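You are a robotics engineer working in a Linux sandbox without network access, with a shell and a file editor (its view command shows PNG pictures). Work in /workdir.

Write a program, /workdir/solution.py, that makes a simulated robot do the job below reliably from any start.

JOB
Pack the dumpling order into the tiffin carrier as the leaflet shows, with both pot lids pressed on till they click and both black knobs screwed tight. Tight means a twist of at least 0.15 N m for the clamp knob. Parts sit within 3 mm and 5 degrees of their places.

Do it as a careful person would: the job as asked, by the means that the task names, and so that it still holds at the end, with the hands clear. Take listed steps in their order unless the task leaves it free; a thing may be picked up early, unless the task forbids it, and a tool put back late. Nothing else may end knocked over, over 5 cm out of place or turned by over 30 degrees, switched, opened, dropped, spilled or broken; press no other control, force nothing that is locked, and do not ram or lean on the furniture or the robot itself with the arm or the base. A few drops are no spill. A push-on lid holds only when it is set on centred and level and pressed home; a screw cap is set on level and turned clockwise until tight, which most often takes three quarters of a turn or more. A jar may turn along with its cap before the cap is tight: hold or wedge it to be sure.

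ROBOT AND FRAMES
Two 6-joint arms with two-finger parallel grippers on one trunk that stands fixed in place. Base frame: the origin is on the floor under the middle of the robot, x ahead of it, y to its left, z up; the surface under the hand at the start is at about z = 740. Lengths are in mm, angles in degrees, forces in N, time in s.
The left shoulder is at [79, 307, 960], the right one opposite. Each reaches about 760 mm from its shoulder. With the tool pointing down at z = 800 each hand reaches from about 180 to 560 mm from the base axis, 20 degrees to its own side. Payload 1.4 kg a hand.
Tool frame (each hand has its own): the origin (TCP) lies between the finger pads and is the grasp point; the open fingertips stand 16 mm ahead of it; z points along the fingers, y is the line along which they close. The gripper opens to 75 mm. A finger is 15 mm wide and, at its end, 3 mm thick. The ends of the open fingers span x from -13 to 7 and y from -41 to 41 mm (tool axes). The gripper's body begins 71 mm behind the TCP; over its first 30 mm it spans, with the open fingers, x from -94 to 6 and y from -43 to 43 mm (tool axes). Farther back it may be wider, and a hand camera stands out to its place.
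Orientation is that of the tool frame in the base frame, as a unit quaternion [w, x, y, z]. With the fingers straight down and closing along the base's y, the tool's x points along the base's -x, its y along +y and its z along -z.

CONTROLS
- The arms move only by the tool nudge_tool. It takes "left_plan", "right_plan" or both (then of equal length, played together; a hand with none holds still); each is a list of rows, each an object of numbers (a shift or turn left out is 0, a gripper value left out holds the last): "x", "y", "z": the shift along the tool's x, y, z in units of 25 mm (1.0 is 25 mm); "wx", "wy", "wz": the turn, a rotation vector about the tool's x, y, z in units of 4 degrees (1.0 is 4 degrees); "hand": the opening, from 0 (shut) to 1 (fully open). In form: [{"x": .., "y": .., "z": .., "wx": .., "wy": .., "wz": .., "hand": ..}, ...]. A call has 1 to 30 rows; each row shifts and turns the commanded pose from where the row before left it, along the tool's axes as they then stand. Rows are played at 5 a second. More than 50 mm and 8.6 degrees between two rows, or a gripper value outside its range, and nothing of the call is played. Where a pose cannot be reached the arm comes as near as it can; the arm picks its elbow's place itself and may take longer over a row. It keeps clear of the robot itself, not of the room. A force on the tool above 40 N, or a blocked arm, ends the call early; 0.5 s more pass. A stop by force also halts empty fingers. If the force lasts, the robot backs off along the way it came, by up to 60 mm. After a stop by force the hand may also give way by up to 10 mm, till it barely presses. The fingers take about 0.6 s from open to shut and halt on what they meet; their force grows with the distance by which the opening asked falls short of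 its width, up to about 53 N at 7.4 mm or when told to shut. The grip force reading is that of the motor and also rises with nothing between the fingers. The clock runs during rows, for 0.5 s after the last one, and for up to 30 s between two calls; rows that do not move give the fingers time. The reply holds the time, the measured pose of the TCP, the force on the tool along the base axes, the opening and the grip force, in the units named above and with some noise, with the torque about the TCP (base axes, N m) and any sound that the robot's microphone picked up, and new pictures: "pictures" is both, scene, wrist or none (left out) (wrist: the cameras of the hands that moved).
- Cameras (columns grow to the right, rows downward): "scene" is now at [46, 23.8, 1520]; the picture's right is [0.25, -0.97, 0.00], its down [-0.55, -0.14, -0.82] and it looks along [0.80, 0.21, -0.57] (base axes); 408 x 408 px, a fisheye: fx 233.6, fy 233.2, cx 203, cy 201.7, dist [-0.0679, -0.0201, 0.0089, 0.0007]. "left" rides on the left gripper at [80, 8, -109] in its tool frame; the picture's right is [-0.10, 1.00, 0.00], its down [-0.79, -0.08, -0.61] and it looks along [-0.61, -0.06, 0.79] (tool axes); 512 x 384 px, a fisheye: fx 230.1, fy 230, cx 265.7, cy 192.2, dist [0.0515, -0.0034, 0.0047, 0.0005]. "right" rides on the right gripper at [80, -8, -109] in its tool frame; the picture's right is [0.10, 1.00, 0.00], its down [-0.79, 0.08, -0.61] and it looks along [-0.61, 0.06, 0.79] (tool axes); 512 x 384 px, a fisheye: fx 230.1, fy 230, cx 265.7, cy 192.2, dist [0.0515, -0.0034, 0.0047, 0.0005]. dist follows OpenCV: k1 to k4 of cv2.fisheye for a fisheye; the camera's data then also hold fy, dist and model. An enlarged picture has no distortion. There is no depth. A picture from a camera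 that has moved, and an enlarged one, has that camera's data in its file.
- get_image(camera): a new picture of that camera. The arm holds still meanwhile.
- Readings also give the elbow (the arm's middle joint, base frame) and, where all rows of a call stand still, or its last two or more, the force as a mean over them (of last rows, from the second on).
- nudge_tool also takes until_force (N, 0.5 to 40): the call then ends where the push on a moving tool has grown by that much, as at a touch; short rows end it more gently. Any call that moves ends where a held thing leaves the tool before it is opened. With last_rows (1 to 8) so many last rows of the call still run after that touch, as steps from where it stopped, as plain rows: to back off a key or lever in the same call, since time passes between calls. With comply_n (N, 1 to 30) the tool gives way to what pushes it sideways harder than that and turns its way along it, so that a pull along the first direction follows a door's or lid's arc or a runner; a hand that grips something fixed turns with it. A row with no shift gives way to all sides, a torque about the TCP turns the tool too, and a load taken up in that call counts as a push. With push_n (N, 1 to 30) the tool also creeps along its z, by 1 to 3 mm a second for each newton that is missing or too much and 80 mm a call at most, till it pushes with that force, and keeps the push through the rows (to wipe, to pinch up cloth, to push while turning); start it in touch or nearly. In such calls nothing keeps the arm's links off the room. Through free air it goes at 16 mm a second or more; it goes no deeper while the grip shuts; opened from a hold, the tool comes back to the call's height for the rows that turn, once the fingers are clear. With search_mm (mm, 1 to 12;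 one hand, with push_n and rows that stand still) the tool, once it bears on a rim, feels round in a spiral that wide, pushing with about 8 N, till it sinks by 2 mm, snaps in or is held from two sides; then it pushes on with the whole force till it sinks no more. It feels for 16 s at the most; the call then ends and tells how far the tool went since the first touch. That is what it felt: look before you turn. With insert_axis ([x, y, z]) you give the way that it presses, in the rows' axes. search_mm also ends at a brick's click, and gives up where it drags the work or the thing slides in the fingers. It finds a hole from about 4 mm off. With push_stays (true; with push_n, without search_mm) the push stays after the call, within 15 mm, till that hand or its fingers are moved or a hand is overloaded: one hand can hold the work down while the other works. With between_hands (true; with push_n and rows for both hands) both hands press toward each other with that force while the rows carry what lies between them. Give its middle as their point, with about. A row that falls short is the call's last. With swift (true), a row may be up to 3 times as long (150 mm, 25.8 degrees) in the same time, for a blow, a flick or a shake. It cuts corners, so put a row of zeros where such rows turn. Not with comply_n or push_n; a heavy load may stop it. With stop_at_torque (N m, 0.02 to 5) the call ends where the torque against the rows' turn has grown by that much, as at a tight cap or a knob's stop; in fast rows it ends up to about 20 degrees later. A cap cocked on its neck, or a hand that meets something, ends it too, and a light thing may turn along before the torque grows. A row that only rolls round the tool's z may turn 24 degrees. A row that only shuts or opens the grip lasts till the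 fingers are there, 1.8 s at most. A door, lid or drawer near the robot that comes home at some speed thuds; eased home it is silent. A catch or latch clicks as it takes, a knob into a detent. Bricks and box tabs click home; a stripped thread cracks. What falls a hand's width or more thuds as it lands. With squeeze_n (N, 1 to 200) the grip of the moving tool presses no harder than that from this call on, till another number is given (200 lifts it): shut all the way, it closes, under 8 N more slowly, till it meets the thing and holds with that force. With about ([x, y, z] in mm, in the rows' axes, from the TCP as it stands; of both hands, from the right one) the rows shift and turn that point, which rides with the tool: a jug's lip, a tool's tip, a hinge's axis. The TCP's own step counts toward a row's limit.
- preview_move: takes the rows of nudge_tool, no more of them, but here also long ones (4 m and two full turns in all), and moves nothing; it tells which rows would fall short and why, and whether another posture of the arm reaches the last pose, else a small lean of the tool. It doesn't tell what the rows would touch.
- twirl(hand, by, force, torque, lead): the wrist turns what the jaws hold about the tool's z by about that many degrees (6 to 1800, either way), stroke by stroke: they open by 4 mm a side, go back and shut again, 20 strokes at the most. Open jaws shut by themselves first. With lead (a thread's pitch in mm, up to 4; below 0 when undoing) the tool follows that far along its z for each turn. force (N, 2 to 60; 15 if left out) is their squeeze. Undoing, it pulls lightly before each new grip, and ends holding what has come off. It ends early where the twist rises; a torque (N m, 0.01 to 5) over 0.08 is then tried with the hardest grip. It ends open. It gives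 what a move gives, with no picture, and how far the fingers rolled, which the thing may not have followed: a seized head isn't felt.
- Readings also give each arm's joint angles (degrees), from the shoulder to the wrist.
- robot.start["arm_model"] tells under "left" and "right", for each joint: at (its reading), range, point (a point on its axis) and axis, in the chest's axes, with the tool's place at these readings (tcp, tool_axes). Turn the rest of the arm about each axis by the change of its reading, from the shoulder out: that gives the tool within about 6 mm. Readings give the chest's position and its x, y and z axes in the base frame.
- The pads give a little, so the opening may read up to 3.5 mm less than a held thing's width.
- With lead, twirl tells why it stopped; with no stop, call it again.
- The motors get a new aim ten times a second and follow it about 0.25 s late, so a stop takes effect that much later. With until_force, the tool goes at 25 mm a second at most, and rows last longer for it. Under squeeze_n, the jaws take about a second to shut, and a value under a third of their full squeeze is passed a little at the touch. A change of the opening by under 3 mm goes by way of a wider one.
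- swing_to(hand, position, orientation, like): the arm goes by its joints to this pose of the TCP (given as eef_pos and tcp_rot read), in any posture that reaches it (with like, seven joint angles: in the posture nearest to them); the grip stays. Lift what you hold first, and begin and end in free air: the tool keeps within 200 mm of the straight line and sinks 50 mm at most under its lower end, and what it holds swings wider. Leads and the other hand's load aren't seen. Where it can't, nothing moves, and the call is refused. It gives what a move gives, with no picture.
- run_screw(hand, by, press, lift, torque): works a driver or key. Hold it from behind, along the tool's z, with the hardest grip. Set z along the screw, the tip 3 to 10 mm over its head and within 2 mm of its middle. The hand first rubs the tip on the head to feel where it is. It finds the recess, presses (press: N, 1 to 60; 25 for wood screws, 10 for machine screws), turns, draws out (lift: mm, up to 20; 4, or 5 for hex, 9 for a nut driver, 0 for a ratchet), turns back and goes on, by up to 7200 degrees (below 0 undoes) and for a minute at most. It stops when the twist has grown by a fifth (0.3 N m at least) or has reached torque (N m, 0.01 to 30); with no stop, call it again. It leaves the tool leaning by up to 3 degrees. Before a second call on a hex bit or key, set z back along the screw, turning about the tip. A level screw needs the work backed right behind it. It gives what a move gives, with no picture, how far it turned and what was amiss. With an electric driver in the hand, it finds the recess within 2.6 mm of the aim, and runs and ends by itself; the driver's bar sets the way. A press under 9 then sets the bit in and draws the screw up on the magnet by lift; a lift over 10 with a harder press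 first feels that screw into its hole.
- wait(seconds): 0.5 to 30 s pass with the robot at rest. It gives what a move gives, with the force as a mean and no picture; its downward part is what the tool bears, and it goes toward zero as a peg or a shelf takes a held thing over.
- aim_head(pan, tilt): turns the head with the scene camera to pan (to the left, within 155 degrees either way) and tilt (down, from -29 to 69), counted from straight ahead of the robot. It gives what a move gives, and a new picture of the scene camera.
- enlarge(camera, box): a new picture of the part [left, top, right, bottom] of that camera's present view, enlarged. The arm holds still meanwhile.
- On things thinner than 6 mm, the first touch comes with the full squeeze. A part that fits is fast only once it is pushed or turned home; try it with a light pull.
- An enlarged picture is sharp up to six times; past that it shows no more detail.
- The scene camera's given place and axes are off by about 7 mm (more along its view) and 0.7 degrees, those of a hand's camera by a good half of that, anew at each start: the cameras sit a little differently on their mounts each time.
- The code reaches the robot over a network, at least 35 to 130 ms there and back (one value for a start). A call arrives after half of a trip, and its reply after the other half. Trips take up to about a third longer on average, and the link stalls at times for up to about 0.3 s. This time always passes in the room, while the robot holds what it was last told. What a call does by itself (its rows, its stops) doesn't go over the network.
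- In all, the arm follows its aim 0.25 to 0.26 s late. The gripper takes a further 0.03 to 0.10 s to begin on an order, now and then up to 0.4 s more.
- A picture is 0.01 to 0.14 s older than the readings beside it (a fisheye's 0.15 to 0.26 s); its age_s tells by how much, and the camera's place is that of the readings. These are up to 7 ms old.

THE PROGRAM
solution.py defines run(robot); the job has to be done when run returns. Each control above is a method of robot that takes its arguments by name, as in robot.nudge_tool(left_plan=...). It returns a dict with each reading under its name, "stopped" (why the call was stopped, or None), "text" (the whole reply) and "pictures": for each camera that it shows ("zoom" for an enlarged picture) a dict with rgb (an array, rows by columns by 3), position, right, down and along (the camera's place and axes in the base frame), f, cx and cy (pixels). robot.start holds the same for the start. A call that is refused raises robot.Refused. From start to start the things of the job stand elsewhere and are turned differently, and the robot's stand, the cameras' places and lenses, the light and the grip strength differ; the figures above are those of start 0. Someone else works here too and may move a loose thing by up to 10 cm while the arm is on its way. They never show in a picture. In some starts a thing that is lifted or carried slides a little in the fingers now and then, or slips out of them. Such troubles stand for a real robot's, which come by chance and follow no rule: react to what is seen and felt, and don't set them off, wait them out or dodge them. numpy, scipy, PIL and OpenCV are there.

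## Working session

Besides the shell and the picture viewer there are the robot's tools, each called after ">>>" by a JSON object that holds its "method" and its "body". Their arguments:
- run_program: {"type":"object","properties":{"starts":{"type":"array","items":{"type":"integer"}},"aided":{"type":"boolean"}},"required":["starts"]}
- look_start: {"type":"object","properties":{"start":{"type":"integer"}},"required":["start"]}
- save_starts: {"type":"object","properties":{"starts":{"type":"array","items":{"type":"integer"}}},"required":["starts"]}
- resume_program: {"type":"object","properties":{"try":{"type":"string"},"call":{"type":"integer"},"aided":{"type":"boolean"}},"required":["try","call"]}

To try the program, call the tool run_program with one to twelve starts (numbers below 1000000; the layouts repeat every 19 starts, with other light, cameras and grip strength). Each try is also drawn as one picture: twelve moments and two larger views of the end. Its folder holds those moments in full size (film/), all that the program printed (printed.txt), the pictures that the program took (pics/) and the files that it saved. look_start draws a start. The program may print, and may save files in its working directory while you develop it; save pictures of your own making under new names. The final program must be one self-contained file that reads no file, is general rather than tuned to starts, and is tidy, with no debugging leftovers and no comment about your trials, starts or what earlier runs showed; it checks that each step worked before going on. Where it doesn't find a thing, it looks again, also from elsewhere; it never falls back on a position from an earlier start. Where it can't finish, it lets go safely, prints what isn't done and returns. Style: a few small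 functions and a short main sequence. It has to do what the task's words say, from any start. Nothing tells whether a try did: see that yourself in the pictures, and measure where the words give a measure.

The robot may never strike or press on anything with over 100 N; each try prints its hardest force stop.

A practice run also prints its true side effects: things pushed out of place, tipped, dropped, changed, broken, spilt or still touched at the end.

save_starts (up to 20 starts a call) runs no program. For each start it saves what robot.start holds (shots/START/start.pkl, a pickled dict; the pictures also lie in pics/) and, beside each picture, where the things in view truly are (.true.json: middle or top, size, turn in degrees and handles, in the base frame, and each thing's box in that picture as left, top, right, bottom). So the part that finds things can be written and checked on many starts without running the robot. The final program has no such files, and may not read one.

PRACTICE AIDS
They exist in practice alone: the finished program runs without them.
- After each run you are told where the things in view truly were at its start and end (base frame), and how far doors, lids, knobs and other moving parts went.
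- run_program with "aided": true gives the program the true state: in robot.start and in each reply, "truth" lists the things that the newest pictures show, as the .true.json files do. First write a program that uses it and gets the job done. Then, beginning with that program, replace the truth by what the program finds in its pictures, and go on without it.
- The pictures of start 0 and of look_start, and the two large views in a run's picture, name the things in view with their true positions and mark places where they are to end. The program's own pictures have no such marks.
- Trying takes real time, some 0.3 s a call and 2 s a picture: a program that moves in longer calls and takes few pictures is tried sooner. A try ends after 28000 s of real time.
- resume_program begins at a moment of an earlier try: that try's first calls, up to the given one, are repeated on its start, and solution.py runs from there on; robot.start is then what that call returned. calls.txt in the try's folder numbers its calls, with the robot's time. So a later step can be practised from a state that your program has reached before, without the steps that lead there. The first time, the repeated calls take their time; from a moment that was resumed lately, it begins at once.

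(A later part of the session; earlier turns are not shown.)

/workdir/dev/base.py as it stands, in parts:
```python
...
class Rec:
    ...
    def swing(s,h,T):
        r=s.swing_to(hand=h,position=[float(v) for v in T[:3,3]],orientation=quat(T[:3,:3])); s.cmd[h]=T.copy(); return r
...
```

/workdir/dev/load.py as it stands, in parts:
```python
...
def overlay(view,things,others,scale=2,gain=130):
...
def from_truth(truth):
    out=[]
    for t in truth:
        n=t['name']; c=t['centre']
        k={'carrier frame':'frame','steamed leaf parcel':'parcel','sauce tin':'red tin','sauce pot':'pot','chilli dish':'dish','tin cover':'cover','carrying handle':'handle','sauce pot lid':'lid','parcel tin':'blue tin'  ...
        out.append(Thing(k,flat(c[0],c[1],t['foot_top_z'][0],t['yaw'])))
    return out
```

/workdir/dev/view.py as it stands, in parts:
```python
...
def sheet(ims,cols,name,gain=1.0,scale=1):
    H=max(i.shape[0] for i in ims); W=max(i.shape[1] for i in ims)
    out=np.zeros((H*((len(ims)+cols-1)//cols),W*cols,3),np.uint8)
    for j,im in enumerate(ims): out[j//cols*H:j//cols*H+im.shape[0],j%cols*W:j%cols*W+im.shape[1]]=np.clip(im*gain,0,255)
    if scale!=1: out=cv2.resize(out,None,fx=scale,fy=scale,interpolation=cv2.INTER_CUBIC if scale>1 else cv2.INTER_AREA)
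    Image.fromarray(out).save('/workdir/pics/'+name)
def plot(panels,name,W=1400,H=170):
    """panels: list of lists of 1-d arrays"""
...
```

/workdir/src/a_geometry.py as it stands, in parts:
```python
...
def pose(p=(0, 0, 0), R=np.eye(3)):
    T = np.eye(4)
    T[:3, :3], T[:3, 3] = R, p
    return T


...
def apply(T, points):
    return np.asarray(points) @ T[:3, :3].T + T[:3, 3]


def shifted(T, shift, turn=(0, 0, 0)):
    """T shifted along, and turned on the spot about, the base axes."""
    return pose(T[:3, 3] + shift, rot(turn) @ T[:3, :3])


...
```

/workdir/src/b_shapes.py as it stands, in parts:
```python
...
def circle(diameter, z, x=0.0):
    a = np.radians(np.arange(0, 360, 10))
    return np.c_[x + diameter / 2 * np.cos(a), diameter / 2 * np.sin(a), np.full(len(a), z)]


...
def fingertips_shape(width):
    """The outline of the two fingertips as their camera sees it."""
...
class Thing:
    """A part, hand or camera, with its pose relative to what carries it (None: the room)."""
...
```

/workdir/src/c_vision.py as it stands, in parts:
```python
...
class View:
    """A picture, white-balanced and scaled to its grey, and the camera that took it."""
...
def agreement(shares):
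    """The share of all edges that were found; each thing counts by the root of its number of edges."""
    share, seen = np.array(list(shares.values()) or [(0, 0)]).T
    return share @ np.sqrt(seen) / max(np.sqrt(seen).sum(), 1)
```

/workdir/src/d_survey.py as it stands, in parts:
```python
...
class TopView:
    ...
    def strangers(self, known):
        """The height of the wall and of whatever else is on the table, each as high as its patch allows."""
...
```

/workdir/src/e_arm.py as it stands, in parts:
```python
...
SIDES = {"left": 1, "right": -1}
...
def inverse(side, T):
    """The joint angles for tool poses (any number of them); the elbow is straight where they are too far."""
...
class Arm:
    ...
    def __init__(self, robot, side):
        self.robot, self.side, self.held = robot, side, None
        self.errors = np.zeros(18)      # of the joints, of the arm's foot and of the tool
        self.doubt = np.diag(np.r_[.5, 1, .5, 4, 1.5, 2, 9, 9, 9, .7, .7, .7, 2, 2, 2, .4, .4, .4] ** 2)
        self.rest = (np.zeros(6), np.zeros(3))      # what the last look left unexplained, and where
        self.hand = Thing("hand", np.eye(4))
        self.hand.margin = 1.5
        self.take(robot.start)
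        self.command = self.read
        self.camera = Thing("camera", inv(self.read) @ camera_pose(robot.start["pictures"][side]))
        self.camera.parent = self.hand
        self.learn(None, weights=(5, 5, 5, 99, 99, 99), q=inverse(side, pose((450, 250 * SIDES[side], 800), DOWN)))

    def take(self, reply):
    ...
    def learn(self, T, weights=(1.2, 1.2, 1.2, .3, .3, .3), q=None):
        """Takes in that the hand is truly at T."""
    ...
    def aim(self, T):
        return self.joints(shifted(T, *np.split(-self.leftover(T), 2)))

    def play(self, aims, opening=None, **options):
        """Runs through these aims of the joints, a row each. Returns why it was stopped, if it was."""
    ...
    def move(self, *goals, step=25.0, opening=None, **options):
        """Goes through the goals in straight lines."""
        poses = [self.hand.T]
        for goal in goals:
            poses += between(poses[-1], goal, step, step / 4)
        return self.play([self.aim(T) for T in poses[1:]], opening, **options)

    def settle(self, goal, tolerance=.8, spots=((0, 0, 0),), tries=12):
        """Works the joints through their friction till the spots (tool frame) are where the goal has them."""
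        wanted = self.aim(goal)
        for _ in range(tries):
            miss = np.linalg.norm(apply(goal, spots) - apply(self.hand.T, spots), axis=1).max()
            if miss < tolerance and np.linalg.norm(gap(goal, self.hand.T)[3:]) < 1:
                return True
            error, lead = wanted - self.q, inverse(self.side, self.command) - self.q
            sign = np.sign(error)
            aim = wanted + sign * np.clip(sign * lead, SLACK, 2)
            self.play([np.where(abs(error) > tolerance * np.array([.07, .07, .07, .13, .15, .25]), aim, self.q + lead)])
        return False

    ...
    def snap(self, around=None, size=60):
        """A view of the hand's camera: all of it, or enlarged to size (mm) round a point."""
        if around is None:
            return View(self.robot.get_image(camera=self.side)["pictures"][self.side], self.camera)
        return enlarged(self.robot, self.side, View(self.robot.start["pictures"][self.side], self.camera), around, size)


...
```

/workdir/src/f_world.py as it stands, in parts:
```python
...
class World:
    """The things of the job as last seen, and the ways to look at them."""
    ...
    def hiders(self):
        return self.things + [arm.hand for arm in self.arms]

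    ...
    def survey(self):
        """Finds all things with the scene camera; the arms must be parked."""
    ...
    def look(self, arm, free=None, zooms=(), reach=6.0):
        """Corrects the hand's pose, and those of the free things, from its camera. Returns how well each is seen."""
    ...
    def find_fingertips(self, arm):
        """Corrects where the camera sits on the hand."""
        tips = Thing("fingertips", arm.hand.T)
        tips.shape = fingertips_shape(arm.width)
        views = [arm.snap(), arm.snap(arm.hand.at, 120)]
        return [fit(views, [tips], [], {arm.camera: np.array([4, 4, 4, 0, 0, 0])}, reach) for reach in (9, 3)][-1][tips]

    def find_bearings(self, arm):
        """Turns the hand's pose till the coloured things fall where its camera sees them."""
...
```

```bash
cd /workdir; cat solution.py; cat dev/base.py dev/view.py dev/t10.py; sed -n 1,40p dev/t6.py; ls runs start0 start0/pics pics | head -80
```

```text
import sys; sys.path.insert(0,'/workdir/dev')
from base import *
def run(robot):
    R=Rec(robot)
    R.swing('right',pose(rz(-40)@DOWN,[220,-500,1000])); R.swing('left',pose(rz(40)@DOWN,[220,500,1000]))
    r=R.aim_head(pan=0,tilt=55); pic=r['pictures']['scene']
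    for x in (430,690):
        for y in (-440,-210,20,250,480): R.zoom('scene',pic,[x,y,750],40)
    for h,s in SIDE.items():
        R.swing(h,pose(rz(-15*s)@DOWN,[420,220*s,930])); R.get_image(camera=h); R.enlarge(camera=h,box=[160,90,370,240])
        R.swing(h,pose(rz(-80*s)@DOWN,[480,260*s,930])); R.get_image(camera=h)
        R.swing(h,pose(rz(40*s)@DOWN,[220,500*s,1000]))
    R.save()
import numpy as np, cv2, pickle, time
from scipy.spatial.transform import Rotation as Rot
np.set_printoptions(precision=2,suppress=True,linewidth=170)
SIDE={'left':1,'right':-1}
R0=np.array([[0,0,1.],[0,1,0],[-1,0,0]])
def rot(v): return Rot.from_rotvec(v,degrees=True).as_matrix()
def rx(a): return rot([a,0,0])
def ry(a): return rot([0,a,0])
def rz(a): return rot([0,0,a])
def pose(R,p):
    T=np.eye(4); T[:3,:3]=R; T[:3,3]=p; return T
def inv(T): return pose(T[:3,:3].T,-T[:3,:3].T@T[:3,3])
def rv(R): return Rot.from_matrix(R).as_rotvec(degrees=True)
DOWN=np.diag([-1.,1,-1])
def fk(h,q):
    """q: yaw, shoulder, elbow, pitch, wyaw, roll in right-handed form"""
    R=rz(q[0]); p=np.array([60,300*SIDE[h],960.])+R@[20,0,0]
    R=R@ry(q[1]); p=p+R@[0,0,264]
    R=R@ry(q[2]-90); p=p+R@[245,0,60]
    R=R@ry(q[3]); p=p+R@[74,0,0]
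    R=R@rz(q[4])@rx(q[5]); p=p+R@[166.3,0,-44]
    return pose(R@R0,p)
def qread(r,h):
    a=r[h+'_joint angles']; s=-SIDE[h]
    return np.array([s*a[0],a[1],a[3],a[4],-s*(a[5]-90),s*a[6]])
def ik(h,T):
    R=T[:3,:3]; w=T[:3,3]-R@[44,0,166.3]-[60,300*SIDE[h],960]
    a=np.degrees(np.arctan2(w[1],w[0])); M=rz(-a)@R@R0.T
    pitch=np.degrees(np.arctan2(-M[2,0],M[0,0])); wy=np.degrees(np.arcsin(M[1,0])); roll=np.degrees(np.arctan2(-M[1,2],M[1,1]))
    r=np.hypot(w[0],w[1])-20-74*np.cos(np.radians(pitch)); z=w[2]+74*np.sin(np.radians(pitch))
    L1,L2=264,np.hypot(245,60); d=np.hypot(r,z)
    c=(d*d-L1*L1-L2*L2)/(2*L1*L2); b=np.arccos(np.clip(c,-1,1))
    sh=np.degrees(np.arctan2(r,z)-np.arctan2(L2*np.sin(b),L1+L2*np.cos(b))); el=np.degrees(b)+13.76
    return np.array([a,sh,el,pitch-sh-el+90,wy,roll]), L1+L2-d
def tread(r,h):
    w,x,y,z=r[h+'_tcp_rot']
    return pose(Rot.from_quat([x,y,z,w]).as_matrix(),r[h+'_eef_pos'])
def quat(R):
    x,y,z,w=Rot.from_matrix(R).as_quat(); return [float(w),float(x),float(y),float(z)]
def project(pic,P):
    P=np.asarray(P,float)-pic['position']
    x,y,z=P@pic['right'],P@pic['down'],P@pic['along']
    if 'dist' in pic:
        r=np.hypot(x,y)+1e-9; t=np.arctan2(r,z); k=pic['dist']; t2=t*t
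        s=t*(1+t2*(k[0]+t2*(k[1]+t2*(k[2]+t2*k[3]))))/r
        return np.stack([pic['cx']+pic['f']*x*s,pic['cy']+pic['fy']*y*s],-1)
    return np.stack([pic['cx']+pic['f']*x/z,pic['cy']+pic['f']*y/z],-1)
def rays(pic,uv):
    uv=np.asarray(uv,float); x=(uv[...,0]-pic['cx'])/pic['f']; y=(uv[...,1]-pic['cy'])/pic.get('fy',pic['f']); z=np.ones_like(x)
    if 'dist' in pic:
        d=np.hypot(x,y)+1e-9; t=d.copy(); k=pic['dist']
        for _ in range(12):
            t2=t*t; t=d/(1+t2*(k[0]+t2*(k[1]+t2*(k[2]+t2*k[3]))))
        x,y,z=x/d*np.sin(t),y/d*np.sin(t),np.cos(t)
    D=x[...,None]*pic['right']+y[...,None]*pic['down']+z[...,None]*pic['along']
    return D/np.linalg.norm(D,axis=-1,keepdims=True)
def onplane(pic,uv,z):
    D=rays(pic,uv); return pic['position']+D*((z-pic['position'][2])/D[...,2])[...,None]
class Rec:
    def __init__(s,robot): s.r=robot; s.log=[('start',{},robot.start)]; s.last=robot.start; s.cmd={h:tread(robot.start,h) for h in SIDE}; s.Refused=robot.Refused
    def __getattr__(s,n):
        def f(**k):
            r=getattr(s.r,n)(**k); s.log.append((n,k,r))
            if 'left_eef_pos' in r: s.last=r
            return r
        return f
    def save(s): pickle.dump(s.log,open('log.pkl','wb'))
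    def swing(s,h,T):
        r=s.swing_to(hand=h,position=[float(v) for v in T[:3,3]],orientation=quat(T[:3,:3])); s.cmd[h]=T.copy(); return r
    def line(s,h,T,step=30,turn=6,hand=None,**k):
        A=s.cmd[h]; w=rv(A[:3,:3].T@T[:3,:3]); d=T[:3,3]-A[:3,3]
        n=int(max(1,np.ceil(np.linalg.norm(d)/step),np.ceil(np.linalg.norm(w)/turn))); rows=[]
        for i in range(n):
            v=(A[:3,:3]@rot(w*i/n)).T@d/n/25
            row=dict(zip(['x','y','z','wx','wy','wz'],[float(a) for a in [*v,*(w/n/4)]]))
            if hand is not None: row['hand']=hand
            rows.append(row)
        for i in range(0,n,30): r=s.nudge_tool(**{h+'_plan':rows[i:i+30]},**k)
        s.cmd[h]=T.copy(); return r
    def zoom(s,cam,pic,P,half):
        u,v=project(pic,P); H,W=pic['rgb'].shape[:2]; hv=half*H/W
        return s.enlarge(camera=cam,box=[int(max(0,u-half)),int(max(0,v-hv)),int(min(W,u+half)),int(min(H,v+hv))])
import sys,pickle,numpy as np,cv2
from PIL import Image
def pics(log):
    return [(i,n,k,c,p) for i,(n,k,r) in enumerate(log) for c,p in r.get('pictures',{}).items()]
def sheet(ims,cols,name,gain=1.0,scale=1):
    H=max(i.shape[0] for i in ims); W=max(i.shape[1] for i in ims)
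    out=np.zeros((H*((len(ims)+cols-1)//cols),W*cols,3),np.uint8)
    for j,im in enumerate(ims): out[j//cols*H:j//cols*H+im.shape[0],j%cols*W:j%cols*W+im.shape[1]]=np.clip(im*gain,0,255)
    if scale!=1: out=cv2.resize(out,None,fx=scale,fy=scale,interpolation=cv2.INTER_CUBIC if scale>1 else cv2.INTER_AREA)
    Image.fromarray(out).save('/workdir/pics/'+name)
def plot(panels,name,W=1400,H=170):
    """panels: list of lists of 1-d arrays"""
    cols=[(0,0,255),(255,120,0),(0,160,0),(200,0,0),(150,0,200),(0,0,0)]; out=[]
    for p in panels:
        im=np.full((H,W,3),255,np.uint8); lo=min(np.min(a) for a in p); hi=max(np.max(a) for a in p)+1e-9
        Y=lambda v:int(H-8-(v-lo)/(hi-lo)*(H-16))
        if lo<0<hi: cv2.line(im,(0,Y(0)),(W,Y(0)),(190,190,190))
        for a,c in zip(p,cols):
            pts=np.array([(int(50+i*(W-60)/max(1,len(a)-1)),Y(v)) for i,v in enumerate(a)]); cv2.polylines(im,[pts],False,c,1,cv2.LINE_AA)
            for q in pts: cv2.circle(im,tuple(int(x) for x in q),2,c,-1)
        cv2.putText(im,'%.1f'%hi,(0,14),0,.45,(0,0,0)); cv2.putText(im,'%.1f'%lo,(0,H-4),0,.45,(0,0,0)); im[-1]=0; out.append(im)
    Image.fromarray(np.vstack(out)).save('/workdir/pics/'+name)
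from t6 import *
import base
W=pickle.load(open('worlds.pkl','rb'))
class Fake:
    def __init__(s,L): s.start=L[0][2]; s.q=[]
    def get_image(s,**k): return s.q.pop(0)
    enlarge=get_image
ims=[]; M=pickle.load(open('/tmp/mounts.pkl','rb'))
for s in range(19):
    L=logs(s); R=Fake(L); w=World(R); w.things=[Thing(k,T) for k,T in W[s][0]]
    for a,i in zip(w.arms,(14,20)):
        t0=time.time(); a.take(L[i][2]); R.q=[L[i+1][2],L[i+2][2],L[i+1][2]]; c0=a.camera.local.copy(); f=w.find_fingertips(a); h0=a.hand.T; b=w.find_bearings(a); g=gap(h0,a.hand.T); a.learn(a.hand.T)
        a.take(L[i+3][2]); R.q=[L[i+4][2]]; h0=a.hand.T; sh=w.look(a,reach=10)
        (b<.58 or f[0]<.9 or abs(gap(h0,a.hand.T)).max()>5 or agreement(sh)<.6) and print(s,a.side[0],'f %.2f'%f[0],(a.camera.local-c0)[:3,3].round(1),M[s,a.side].round(1),'b %.2f'%b,g.round(1),'next %.2f'%(sum(x*n for x,n in sh.values())/sum(n for x,n in sh.values())),gap(h0,a.hand.T).round(1),'%.1fs'%(time.time()-t0))
        if (s,a.side) in ((1,'left'),(9,'left'),(15,'left')):
            a.take(L[i][2]); tips=Thing('t',a.hand.T); tips.shape=fingertips_shape(a.width); ims.append(overlay(View(L[i+2][2]['pictures']['zoom'],a.camera),[tips],[],1.2,200))
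sheet(ims,3,'a.png')
from load import *
def logs(s): return pickle.load(open(glob.glob(f'/workdir/runs/01[01]_start{s}/log.pkl')[0],'rb'))
if __name__=='__main__':
  ims=[]
  for s in (0,5,11,13,14,18):
    L=logs(s); P=[r['pictures']['zoom'] for n,k,r in L[4:14]]
    cam=Thing('cam',camera_pose(P[0])); V=[View(p,cam) for p in P]
    X,Y=np.meshgrid(np.arange(940,260,-1.5),np.arange(760,-600,-1.5),indexing='ij'); G=np.stack([X,Y,X*0+740],-1)
    out=np.zeros(G.shape,np.float32); best=np.zeros(X.shape)
    for v,p in zip(V,P):
        uv=v.pixels(G); d=np.minimum(uv,v.size-uv).min(-1); m=d>best; v.rgb=p['rgb'].astype(np.float32); out[m]=v.colours(uv)[m]; best[m]=d[m]
    ims.append(out*130/np.median(out[250:350,300:600],(0,1)))
  sheet(ims,2,'a.png')
pics:
a.png
all.png
b.png

runs:
002_start1
003_start0
004_start0
004_start1
005_start0
006_start0
007_start0
008_start0
008_start17
008_start5
009_start0
010_start0
010_start1
010_start10
010_start11
010_start2
010_start3
010_start4
010_start5
010_start6
010_start7
010_start8
010_start9
011_start12
011_start13
011_start14
011_start15
011_start16
011_start17
011_start18

start0:
pics

start0/pics:
000_left.json
000_left.png
000_right.json
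000_right.png
000_scene.json
000_scene.png
```

View /workdir/start0/pics/000_scene.png

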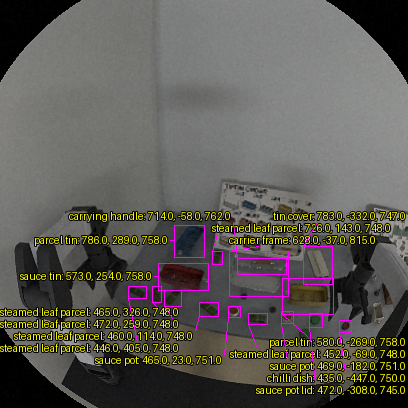

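```bash
cd /workdir/dev; cat > maps.py <<'E'
from load import *
COL={'frame':(150,150,150),'blue tin':(40,110,200),'yellow tin':(220,190,40),'red tin':(200,40,40),'cover':(230,220,180),'handle':(150,90,40),'parcel':(90,150,40),'pot':(230,120,60),'dish':(40,50,140),'lid':(40,200,90),'knob':(10,10,10)}
def draw(things,front,wall,strangers,k=.45,title=''):
    Hh,Ww=int(660*k),int(1200*k); im=np.full((Hh,Ww,3),255,np.uint8)
    px=lambda P:np.c_[(620-P[:,1])*k,(900-P[:,0])*k].round().astype(np.int32)
    v,u=np.indices((Hh,Ww)); X,Y=900-v/k,620-u/k
    i=np.clip(((X-CORNER[0])/CELL).astype(int),0,CELLS[0]-1); j=np.clip(((Y-CORNER[1])/CELL).astype(int),0,CELLS[1]-1)
    im[X<front]=(215,200,170); im[strangers[i,j]>TABLE+1]=(255,180,255)
    for s in (1,-1):
        for r in (489,534,616): cv2.circle(im,tuple(px(np.array([[60,300*s]]))[0].tolist()),int(r*k),(200,200,200),1)
    for t in sorted(things,key=lambda t:t.at[2]):
        for b in t.shape.blocks: cv2.fillConvexPoly(im,cv2.convexHull(px(apply(t.T,b[0]))),COL[t.kind])
    cv2.putText(im,title,(5,18),0,.6,(0,0,0)); im[-1]=0; im[:,-1]=0
    return im
if __name__=='__main__':
    W=pickle.load(open('worlds.pkl','rb'))
    ims=[draw([Thing(k,T) for k,T in W[s][0]],*W[s][1:],k=.4,title=str(s)) for s in range(19)]
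    sheet(ims,4,'a.png')
E
OMP_NUM_THREADS=1 python3 maps.py
```

```text
(no output)
```

View /workdir/pics/a.png

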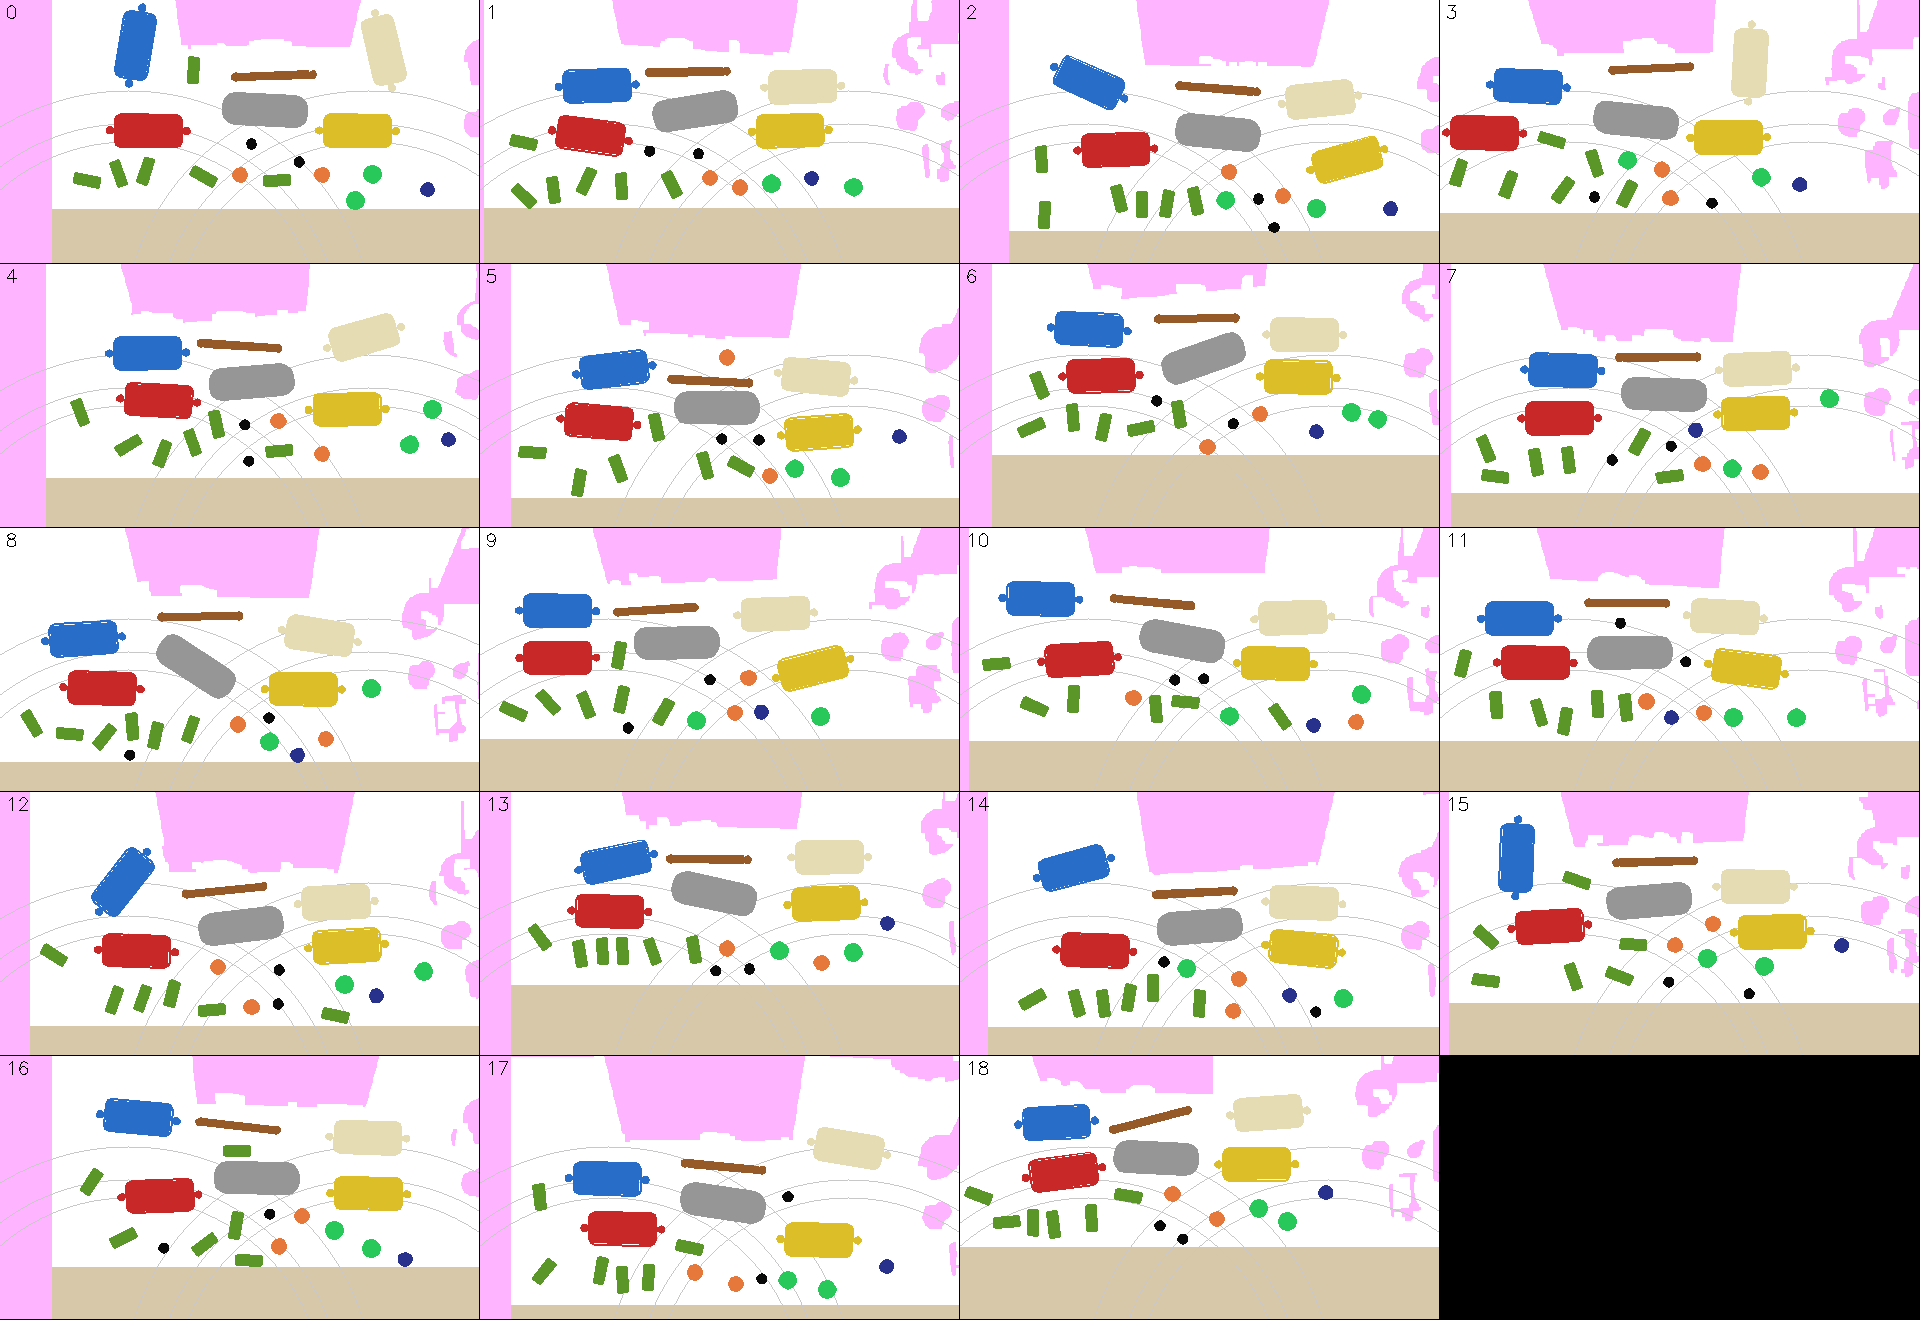

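```bash
cd /workdir; df -h . | tail -1; nproc; free -g | head -2
python3 - <<'E'
import re
s=open('src/e_arm.py').read()
s=s.replace('''        self.camera.parent = self.hand
''','''        self.camera.parent = self.hand
        self.whole = View(robot.start["pictures"][side], self.camera)
''')
s=s.replace('''View(self.robot.start["pictures"][self.side], self.camera), around, size)''','''self.whole, around, size)''')
s=s.replace('''    def settle(self''','''    def swing(self, q):
        """Goes to the joint angles, all joints at once."""
        self.play(np.linspace(self.q, q, int(abs(q - self.q).max() / 5) + 2)[1:])

    def settle(self''')
open('src/e_arm.py','w').write(s)
E
cat > dev/rec.py <<'E'
"""development only: records calls, saves overlays and checkpoints"""
import os,pickle,time,copy
class Recorder:
    def __init__(s,robot,n=0): s._r=robot; s.start=robot.start; s.Refused=robot.Refused; s.n=n; s.f=open('calls.pkl','wb'); s.t=robot.start.get('time',0)
    def __getattr__(s,name):
        if name.startswith('__'): raise AttributeError(name)
        def f(**k):
            t0=time.time(); r=getattr(s._r,name)(**k); s.n+=1; s.t=r.get('time',s.t)
            pickle.dump((s.n,name,k,{a:b for a,b in r.items() if a!='pictures'},time.time()-t0),s.f); s.f.flush()
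            if r.get('stopped'): print('   [%d] stopped:'%s.n,r['stopped'][:110])
            if 'sound' in r['text'].lower() or 'heard' in r['text'].lower(): print('   [%d]'%s.n,[l for l in r['text'].split('\n') if 'sound' in l.lower() or 'heard' in l.lower()])
            return r
        return f
    def __getstate__(s): return {'n':s.n}
    def __setstate__(s,d): s.__dict__.update(d)
def calls(run):
    out=[]
    with open(glob.glob(f'/workdir/runs/{run}*/calls.pkl')[0],'rb') as f:
        while True:
            try: out.append(pickle.load(f))
            except EOFError: return out
def checkpoint(world,name):
    v=world.__dict__.pop('views',None)
    pickle.dump(world,open(name+'.pkl','wb')); world.views=v; print('   checkpoint',name,'call',world.robot.n,'t=%.0f'%world.robot.t)
def restore(robot,run,name):
    w=pickle.load(open(glob.glob(f'/workdir/runs/{run}*/{name}.pkl')[0],'rb')); R=Recorder(robot,w.robot.n); w.robot=R
    for t in w.things: t.shape=SHAPES[t.kind]
    for a in w.arms: a.robot=R
    return w
def shot(world,name,views=None,things=None):
    ims=[overlay(v,things or world.things,world.hiders(),1) for v in (views or world.views)]
    H=max(i.shape[0] for i in ims); ims=[np.pad(i,((0,H-i.shape[0]),(0,0),(0,0))) for i in ims]
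    cv2.imwrite('%04d_%s.jpg'%(world.robot.n,name),np.hstack(ims)[...,::-1],[1,90])
E
cat >> dev/load.py <<'E'
exec(compile(open('/workdir/dev/rec.py').read(),'rec.py','exec'))
E
cat > solution.py <<'E'
import os; os.environ['OMP_NUM_THREADS']='1'; os.environ['OPENBLAS_NUM_THREADS']='1'
import sys; sys.path.insert(0,'/workdir/dev')
import load
exec(compile(open('/workdir/dev/exp.py').read(),'exp.py','exec'),load.__dict__)
def run(robot): load.experiment(robot)
E
cat > dev/exp.py <<'E'
def tool(x,y,z,heading=0,tilt=0,roll=0):
    return pose((x,y,z),rot(0,0,heading)@rot(0,-tilt,0)@rot(0,0,roll)@DOWN)
def experiment(robot):
    R=Recorder(robot); w=World(R); t0=time.time()
    for a in w.arms:
        a.swing(PARKED); c0=a.camera.local.copy(); f=w.find_fingertips(a); print(a.side,a.q,'tips',f,(a.camera.local-c0)[:3,3])
        tips=Thing('t',a.hand.T); tips.shape=fingertips_shape(a.width); shot(w,'tips',[a.snap(),a.snap(a.hand.at,120)],[tips])
    w.survey(); print(len(w.things),w.front,w.wall,time.time()-t0)
    for a in w.arms:
        s=SIDES[a.side]
        a.swing(a.aim(tool(430,220*s,930,-15*s))); h=a.hand.T; b=w.find_bearings(a); print('bearings %.2f'%b,gap(h,a.hand.T)); a.learn(a.hand.T)
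        for T in (tool(500,250*s,900,-5*s,0,-75*s),tool(560,250*s,900,-5*s,30),tool(440,200*s,850,-15*s,0,60*s)):
            a.move(T); h=a.hand.T; print('miss',gap(T,h)); sh=w.look(a,reach=10); print('look %.2f'%agreement(sh),gap(h,a.hand.T)); shot(w,'cal')
        rng=np.random.default_rng(1)
        for k in range(6):
            G=shifted(T,rng.normal(0,6,3),rng.normal(0,2,3)); n=R.n; ok=a.settle(G,.6); h=a.hand.T; print('settle',ok,R.n-n,gap(G,h),end=' '); w.look(a); print(gap(h,a.hand.T))
        a.move(shifted(a.hand.T,80*UP)); a.swing(PARKED)
    checkpoint(w,'cal'); print(time.time()-t0,time.process_time())
E
```

```text
/dev/vda        252G  2.2G   79G   3% /
2
               total        used        free      shared  buff/cache   available
Mem:               3           0           3           0           0           3
```

>>> {"method": "run_program", "body": {"starts": [7]}}

```text
start 7: the program ran to its end; ended at 152 s after 155 calls; force stops 0; side effects: none; picture: runs/012_start7/film.png
truly, at the start (base frame, mm): carrier frame middle [574.0, 64.0, 815.0], turned -92.0 degrees; parcel tin middle [636.0, 317.0, 758.0], turned -91.0 degrees; steamed leaf parcel middle [439.0, 509.0, 748.0], turned 24.0 degrees; steamed leaf parcel middle [369.0, 487.0, 748.0], turned 84.0 degrees; steamed leaf parcel middle [405.0, 384.0, 748.0], turned 10.0 degrees; parcel tin middle [526.0, -165.0, 758.0], turned -89.0 degrees; steamed leaf parcel middle [411.0, 302.0, 748.0], turned 5.0 degrees; steamed leaf parcel middle [369.0, 50.0, 748.0], turned 98.0 degrees; steamed leaf parcel middle [455.0, 125.0, 748.0], turned 151.0 degrees; sauce tin middle [515.0, 325.0, 758.0], turned -90.0 degrees; sauce pot middle [379.0, -176.0,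 751.0], turned -47.0 degrees; sauce pot middle [399.0, -32.0, 751.0], turned 27.0 degrees; chilli dish middle [485.0, -15.0, 750.0], turned -149.0 degrees; tin cover middle [638.0, -170.0, 747.0], turned -88.0 degrees; carrying handle middle [667.0, 79.0, 762.0], turned -90.0 degrees; sauce pot lid middle [387.0, -106.0, 745.0], turned 91.0 degrees
truly, at the end (base frame, mm): carrier frame middle [574.0, 64.0, 815.0], turned -92.0 degrees; parcel tin middle [636.0, 317.0, 758.0], turned -91.0 degrees; steamed leaf parcel middle [439.0, 509.0, 748.0], turned 24.0 degrees; steamed leaf parcel middle [369.0, 487.0, 748.0], turned 84.0 degrees; steamed leaf parcel middle [405.0, 384.0, 748.0], turned 10.0 degrees; parcel tin middle [526.0, -165.0, 758.0], turned -89.0 degrees; steamed leaf parcel middle [411.0, 302.0, 748.0], turned 5.0 degrees; steamed leaf parcel middle [369.0, 50.0, 748.0], turned 98.0 degrees; steamed leaf parcel middle [455.0, 125.0, 748.0], turned 151.0 degrees; sauce tin middle [515.0, 325.0, 758.0], turned -90.0 degrees; sauce pot middle [379.0, -176.0, 751.0], turned -47.0 degrees; sauce pot middle [399.0, -32.0, 751.0], turned 27.0 degrees; chilli dish middle [485.0, -15.0, 750.0], turned -149.0 degrees; tin cover middle [638.0, -170.0, 747.0], turned -88.0 degrees; carrying handle middle [667.0, 79.0, 762.0], turned -90.0 degrees; sauce pot lid middle [387.0, -106.0, 745.0], turned 91.0 degrees
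left [ -0.34 -24.94  85.5   45.29   0.14  -0.23] tips (np.float64(1.0), 92) [-1.67 -1.47 -1.08]
right [ -0.19 -24.7   85.28  45.26   0.16   0.36] tips (np.float64(1.0), 92) [-3.1   1.75  3.9 ]
19 331.495 595.2049999999999 47.90272116661072
bearings 0.75 [ 4.2   0.08  0.25 -0.2  -0.21 -0.2 ]
miss [-0.94 -2.23  0.53  0.11 -0.    0.1 ]
look 0.69 [ 0.27 -4.09  2.    0.6   0.91 -0.15]
miss [-0.7  -1.93 -2.04  0.08  0.48 -0.61]
look 0.75 [-1.21 -1.19 -2.35  0.05  0.49 -0.3 ]
miss [ 2.1   2.41  1.36  0.44 -0.63  0.01]
look 0.81 [ 2.49 -0.53  0.17 -0.03 -0.48  0.03]
settle True 2 [ 0.35 -0.02  0.31 -0.16 -0.    0.03] [-0.66 -1.15 -0.31  0.03  0.05  0.01]
settle True 3 [-0.02  0.5  -0.07  0.19 -0.11 -0.18] [-0.18  0.34  0.55 -0.08  0.17  0.09]
settle False 12 [ 1.22  0.62  0.77 -0.31 -0.14  0.21] [-0.18 -0.79  0.16  0.17  0.   -0.01]
settle False 12 [-2.67 -0.1  -0.55  0.2   0.49 -0.14] [ 1.45  2.37 -0.57 -0.11 -0.08  0.2 ]
settle True 9 [0.38 0.26 0.03 0.   0.17 0.41] [-1.49 -1.91  0.19  0.    0.12 -0.33]
settle True 9 [-0.43  0.15  0.05  0.12  0.11  0.29] [ 1.05  0.64 -0.14 -0.16  0.02  0.25]
bearings 0.73 [ 5.36  0.63  0.21 -1.31 -3.15  2.25]
miss [-0.42  1.09  1.63 -0.13 -0.28 -0.02]
look 0.75 [-2.66  2.72 -0.91 -0.31  0.01 -0.35]
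miss [-0.8   1.38 -1.66  0.19  0.66  0.49]
look 0.74 [-1.36  1.81 -0.18  0.11  0.17  0.89]
miss [ 0.74 -1.41  0.01 -0.13 -0.47 -0.02]
look 0.90 [ 1.25 -0.09  0.12 -0.47 -0.53 -0.05]
settle False 12 [ 0.3  -0.75  0.03 -0.06  0.16 -0.24] [-0.27  1.71 -0.79  0.14 -0.3   0.09]
settle False 12 [ 0.45  0.29  0.09  0.02 -0.2  -0.05] [ 0.14 -0.97  0.06 -0.08  0.02 -0.17]
settle True 10 [ 0.04 -0.12 -0.31 -0.32  0.02  0.18] [ 0.15 -0.06  0.12  0.14 -0.05 -0.06]
settle False 12 [0.07 0.99 0.46 0.29 0.14 0.01] [ 0.23  0.24 -0.2  -0.25 -0.15  0.07]
settle True 7 [-0.09 -0.08  0.19  0.09  0.13 -0.08] [-0.36  1.19  0.03 -0.01  0.1   0.21]
settle True 2 [ 0.17  0.4  -0.07  0.14  0.03  0.03] [-0.87 -0.16  0.57 -0.03 -0.02  0.03]
   checkpoint cal call 155 t=152
225.42962956428528 13.351318011
```

```bash
cd /workdir/dev; cat > q1.py <<'E'
from load import *
C=calls('012_start7')
import collections
d=collections.defaultdict(list)
for n,name,k,r,dt in C: d[name+str(k.get('camera',''))].append(dt)
print({k:(len(v),round(np.mean(v),2)) for k,v in d.items()})
print(C[40][3]['text'])
class A: pass
def rd(r,side):
    w,x,y,z=r[side+'_tcp_rot']; return pose(r[side+'_eef_pos'],Rotation.from_quat([x,y,z,w]).as_matrix())
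S=pickle.load(open(glob.glob('/workdir/shots/7/start.pkl')[0],'rb'))
cmd={s:rd(S,s) for s in SIDES}
for n,name,k,r,dt in C[:82]:
    if name!='nudge_tool': continue
    for s in SIDES:
        for row in k.get(s+'_plan',[]):
            cmd[s]=cmd[s]@pose(np.array([row[a] for a in 'xyz'])*25,rot(np.array([row[a] for a in ('wx','wy','wz')])*4))
        if s+'_plan' in k and n>30:
            q=inverse(s,rd(r,s)); c=inverse(s,cmd[s]); 
            if 'q0' not in globals(): q0=q
            print(n,len(k[s+'_plan']),'cmd',c-q0,'q',q-q0,'%.1f'%dt)
E
OMP_NUM_THREADS=1 python3 q1.py; ls ../runs/012_start7/*.jpg
```

```text
{'nudge_tool': (116, np.float64(1.31)), 'get_imageleft': (12, np.float64(1.59)), 'enlargeleft': (2, np.float64(1.62)), 'get_imageright': (12, np.float64(1.64)), 'enlargeright': (2, np.float64(1.58)), 'aim_head': (1, np.float64(2.71)), 'enlargescene': (10, np.float64(1.37))}
time: 44.8
left_eef_pos: [434.0, 202.0, 847.9]
left_tcp_rot: [0.003, -0.382, 0.924, 0.01]
left_wrist_force: [-0.9, 0.0, 0.7]
left_torque: [0.01, -0.03, 0.0]
left_gripper_width: 74.9
left_gripper_force: 0.1
left_joint angles: [9.9, 35.8, 0.0, 87.8, 56.7, 91.2, 54.7]
left_elbow: [232.0, 270.0, 1173.9]
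right_eef_pos: [372.6, -300.8, 1265.9]
right_tcp_rot: [0.605, 0.004, 0.796, 0.001]
right_wrist_force: [-0.1, 0.8, 0.7]
right_torque: [0.0, 0.04, -0.01]
right_gripper_width: 74.9
right_gripper_force: 0.0
right_joint angles: [-0.2, -24.8, 0.0, 85.2, 45.1, 90.0, 0.3]
right_elbow: [-31.0, -300.0, 1199.9]
left joints allow a turn about the tool's z of: [180.0, -60.0]
chest position: [0.0, 0.0, 959.9]
chest axes: [[1.0, 0.0, 0.0], [0.0, 1.0, 0.0], [0.0, 0.0, 1.0]]
head pan, tilt: [0.1, 54.9]
31 1 cmd [ 0.17 -0.38  0.46 -0.27 -0.39 -0.22] q [0. 0. 0. 0. 0. 0.] 0.8
33 1 cmd [-1.66 -2.84  3.73 -2.39  3.77 -1.98] q [-1.35 -2.44  3.64 -2.23  3.65 -1.66] 1.0
34 1 cmd [-1.85 -2.84  2.93 -1.9   3.27 -1.98] q [-1.81 -2.57  3.12 -2.01  3.38 -2.01] 0.6
35 1 cmd [-1.42 -2.11  3.63 -2.34  3.77 -1.59] q [-1.57 -2.53  3.38 -2.22  3.73 -1.62] 0.7
37 1 cmd [-2.75 -1.48  3.98 -3.27  4.48 -0.91] q [-2.72 -1.67  3.74 -3.07  4.31 -1.28] 1.4
38 1 cmd [-2.51 -2.26  3.28 -3.27  4.48 -0.72] q [-2.52 -1.84  3.36 -3.23  4.49 -0.97] 1.0
39 1 cmd [-2.75 -2.32  3.98 -2.83  3.98 -0.72] q [-2.79 -2.11  3.87 -3.12  4.4  -0.98] 1.6
40 1 cmd [-2.51 -1.56  3.28 -2.83  3.81 -0.72] q [-2.71 -1.93  3.72 -2.98  4.02 -0.86] 0.9
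41 1 cmd [-2.43 -1.56  3.2  -2.83  4.48 -1.27] q [-2.62 -1.84  3.11 -2.63  4.4  -1.18] 0.6
42 1 cmd [-2.43 -2.26  3.98 -3.27  3.98 -1.27] q [-2.71 -2.01  3.76 -3.04  4.08 -1.27] 0.6
43 1 cmd [-2.35 -1.56  3.28 -3.27  4.48 -0.91] q [-2.51 -1.94  3.77 -3.22  4.56 -1.18] 1.1
44 1 cmd [-2.75 -1.56  3.15 -2.83  3.98 -0.91] q [-2.47 -1.91  3.53 -3.14  3.95 -1.02] 0.8
45 1 cmd [-2.91 -1.56  3.98 -2.74  4.48 -0.91] q [-2.69 -1.88  4.   -3.04  4.25 -0.74] 1.4
46 1 cmd [-2.51 -1.56  3.28 -2.74  4.48 -1.27] q [-2.62 -1.7   3.26 -2.76  4.43 -0.93] 1.1
47 1 cmd [-2.51 -2.26  3.98 -3.27  3.98 -1.43] q [-2.77 -1.92  3.7  -2.94  4.27 -1.33] 0.8
48 1 cmd [-2.37 -2.26  3.28 -3.38  3.98 -0.91] q [-2.39 -1.92  3.48 -3.07  3.95 -1.05] 1.0
50 1 cmd [-1.37 -0.04  0.73  0.35  1.64 -2.69] q [-1.48 -0.36  0.78  0.34  1.97 -2.27] 0.9
51 1 cmd [-1.37 -0.04  1.43 -0.09  1.64 -2.94] q [-1.65 -0.35  1.16  0.11  1.99 -2.7 ] 0.9
52 1 cmd [-1.2  -0.04  0.73 -0.09  1.54 -2.33] q [-1.53 -0.2   0.64  0.11  1.83 -2.42] 1.7
53 1 cmd [-1.16 -0.74  1.43 -0.09  1.54 -2.33] q [-1.32 -0.43  1.24 -0.07  1.72 -2.36] 1.0
54 1 cmd [-1.61 -0.04  0.73  0.35  2.14 -2.69] q [-1.41 -0.28  0.7   0.31  2.12 -2.56] 1.0
55 1 cmd [-1.69 -0.74  1.43 -0.09  1.64 -2.69] q [-1.55 -0.38  0.81  0.21  1.77 -2.69] 1.0
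56 1 cmd [-1.37 -0.74  1.7  -0.09  2.14 -2.33] q [-1.42 -0.48  1.41  0.12  2.2  -2.31] 1.0
57 1 cmd [-1.61 -0.04  0.73 -0.09  1.64 -2.69] q [-1.55 -0.38  0.74  0.09  1.9  -2.34] 1.0
58 1 cmd [-1.37 -0.04  1.43 -0.09  1.64 -2.87] q [-1.64 -0.32  1.17 -0.03  2.05 -2.69] 1.3
59 1 cmd [-1.21 -0.74  0.73  0.35  1.47 -2.33] q [-1.33 -0.38  0.7   0.43  1.72 -2.22] 0.8
60 1 cmd [-1.61 -0.74  1.43 -0.09  2.14 -2.69] q [-1.5  -0.51  1.1   0.04  2.19 -2.4 ] 0.7
61 1 cmd [-1.61 -0.04  1.43  0.35  1.64 -2.69] q [-1.62 -0.41  1.32  0.43  2.01 -2.51] 0.7
63 1 cmd [-3.82 -4.63  7.63 -4.49  1.64 -3.16] q [-3.44 -4.02  6.95 -4.06  1.78 -2.97] 1.1
64 1 cmd [-4.09 -4.88  7.96 -4.71  2.32 -3.16] q [-3.99 -4.31  7.33 -4.1   2.29 -2.9 ] 0.9
65 1 cmd [-3.58 -4.88  6.93 -4.88  1.82 -3.16] q [-3.73 -4.45  6.96 -4.39  2.13 -3.02] 1.4
66 1 cmd [-3.58 -3.93  7.63 -4.05  1.82 -3.16] q [-3.81 -4.32  7.34 -4.13  2.04 -3.08] 0.9
67 1 cmd [-3.48 -3.88  6.93 -4.49  1.82 -3.16] q [-3.68 -3.88  6.92 -4.25  2.1  -3.1 ] 0.8
68 1 cmd [-3.48 -4.63  7.63 -4.49  1.82 -3.16] q [-3.75 -3.96  6.91 -4.15  2.1  -3.07] 0.8
69 1 cmd [-3.44 -4.94  8.   -4.62  1.82 -3.16] q [-3.7  -4.61  7.82 -4.58  2.07 -2.98] 0.8
70 1 cmd [-3.44 -3.93  6.93 -4.05  1.82 -3.16] q [-3.76 -4.16  7.01 -4.13  2.   -3.08] 1.2
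71 1 cmd [-3.38 -4.63  7.63 -4.49  1.82 -3.16] q [-3.62 -4.12  7.04 -4.03  2.04 -3.3 ] 1.5
73 1 cmd [-3.89  3.67 -5.78  2.82  6.96 -4.55] q [-3.91  3.05 -4.89  2.12  6.9  -4.43] 1.1
74 1 cmd [-3.65  3.93 -6.32  3.3   6.46 -4.55] q [-3.85  3.62 -6.18  3.03  6.77 -4.48] 1.0
75 1 cmd [-3.57  2.97 -5.08  2.38  6.46 -4.55] q [-3.63  3.48 -5.67  2.61  6.53 -4.4 ] 1.0
76 1 cmd [-3.89  2.8  -4.84  2.38  6.96 -4.55] q [-3.81  3.03 -4.69  2.26  6.96 -4.59] 1.0
77 1 cmd [-3.89  3.67 -5.78  2.82  6.46 -4.19] q [-3.86  3.08 -5.32  2.39  6.72 -4.37] 1.2
78 1 cmd [-3.65  3.9  -5.89  3.03  6.46 -4.19] q [-3.72  3.72 -5.85  3.01  6.78 -4.25] 1.3
79 1 cmd [-3.89  2.97 -5.08  2.38  6.46 -4.19] q [-3.82  3.52 -5.5   2.53  6.72 -3.98] 1.0
80 1 cmd [-3.65  2.76 -5.01  2.38  6.46 -4.58] q [-3.6   3.22 -5.15  2.44  6.47 -4.11] 1.0
81 1 cmd [-3.89  3.67 -5.78  2.82  6.96 -4.84] q [-3.78  3.31 -5.43  2.75  6.8  -4.67] 1.1
../runs/012_start7/0005_tips.jpg
../runs/012_start7/0010_tips.jpg
../runs/012_start7/0025_cal.jpg
../runs/012_start7/0027_cal.jpg
../runs/012_start7/0029_cal.jpg
../runs/012_start7/0088_cal.jpg
../runs/012_start7/0090_cal.jpg
../runs/012_start7/0092_cal.jpg
```

```bash
cd /workdir; cat > dev/exp.py <<'E'
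def tool(x,y,z,heading=0,tilt=0,roll=0):
    return pose((x,y,z),rot(0,0,heading)@rot(0,-tilt,0)@rot(0,0,roll)@DOWN)
def experiment(robot):
    R=Recorder(robot); a=Arm(R,'left'); out=[]
    q0=inverse('left',tool(400,120,900,-25,0,-60)); a.swing(q0)
    def go(tag,qs,**k):
        a.play([q0+q for q in qs],**k); out.append((tag,np.array(qs[-1]),a.q-q0,R.t))
    z=np.zeros(6)
    for i in range(8): go('zero',[z])
    for i in range(3): a.take(R.wait(seconds=1)); out.append(('wait',z,a.q-q0,R.t))
    for i in range(4): go('zero5',[z]*5)
    for i in range(1,15): go('up',[z+.1*i])
    for i in range(1,15): go('down',[z+1.4-.1*i])
    for i in range(6): go('ramp',[z+(.15*k if i%2==0 else 1.2-.15*k) for k in range(1,9)])
    for i in range(6): go('step',[z+(1.2 if i%2==0 else 0)])
    for i in range(6): go('dither',[z+.6+d for d in np.array([.9,-.8,.7,-.6,.5,-.4,.3,-.2,.1,0])*(-1)**i])
    for i in range(6): go('hold',[z+(1.2 if i%2==0 else 0)]*8)
    pickle.dump(out,open('out.pkl','wb'))
E
cat > dev/q2.py <<'E'
from load import *
O=pickle.load(open(sorted(glob.glob('/workdir/runs/*/out.pkl'))[-1],'rb'))
plot([[np.array([o[1][j] for o in O]),np.array([o[2][j] for o in O])] for j in range(6)],'a.png',H=190)
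print([(i,o[0]) for i,o in enumerate(O) if i==0 or O[i-1][0]!=o[0]])
E
```

```text
(no output)
```

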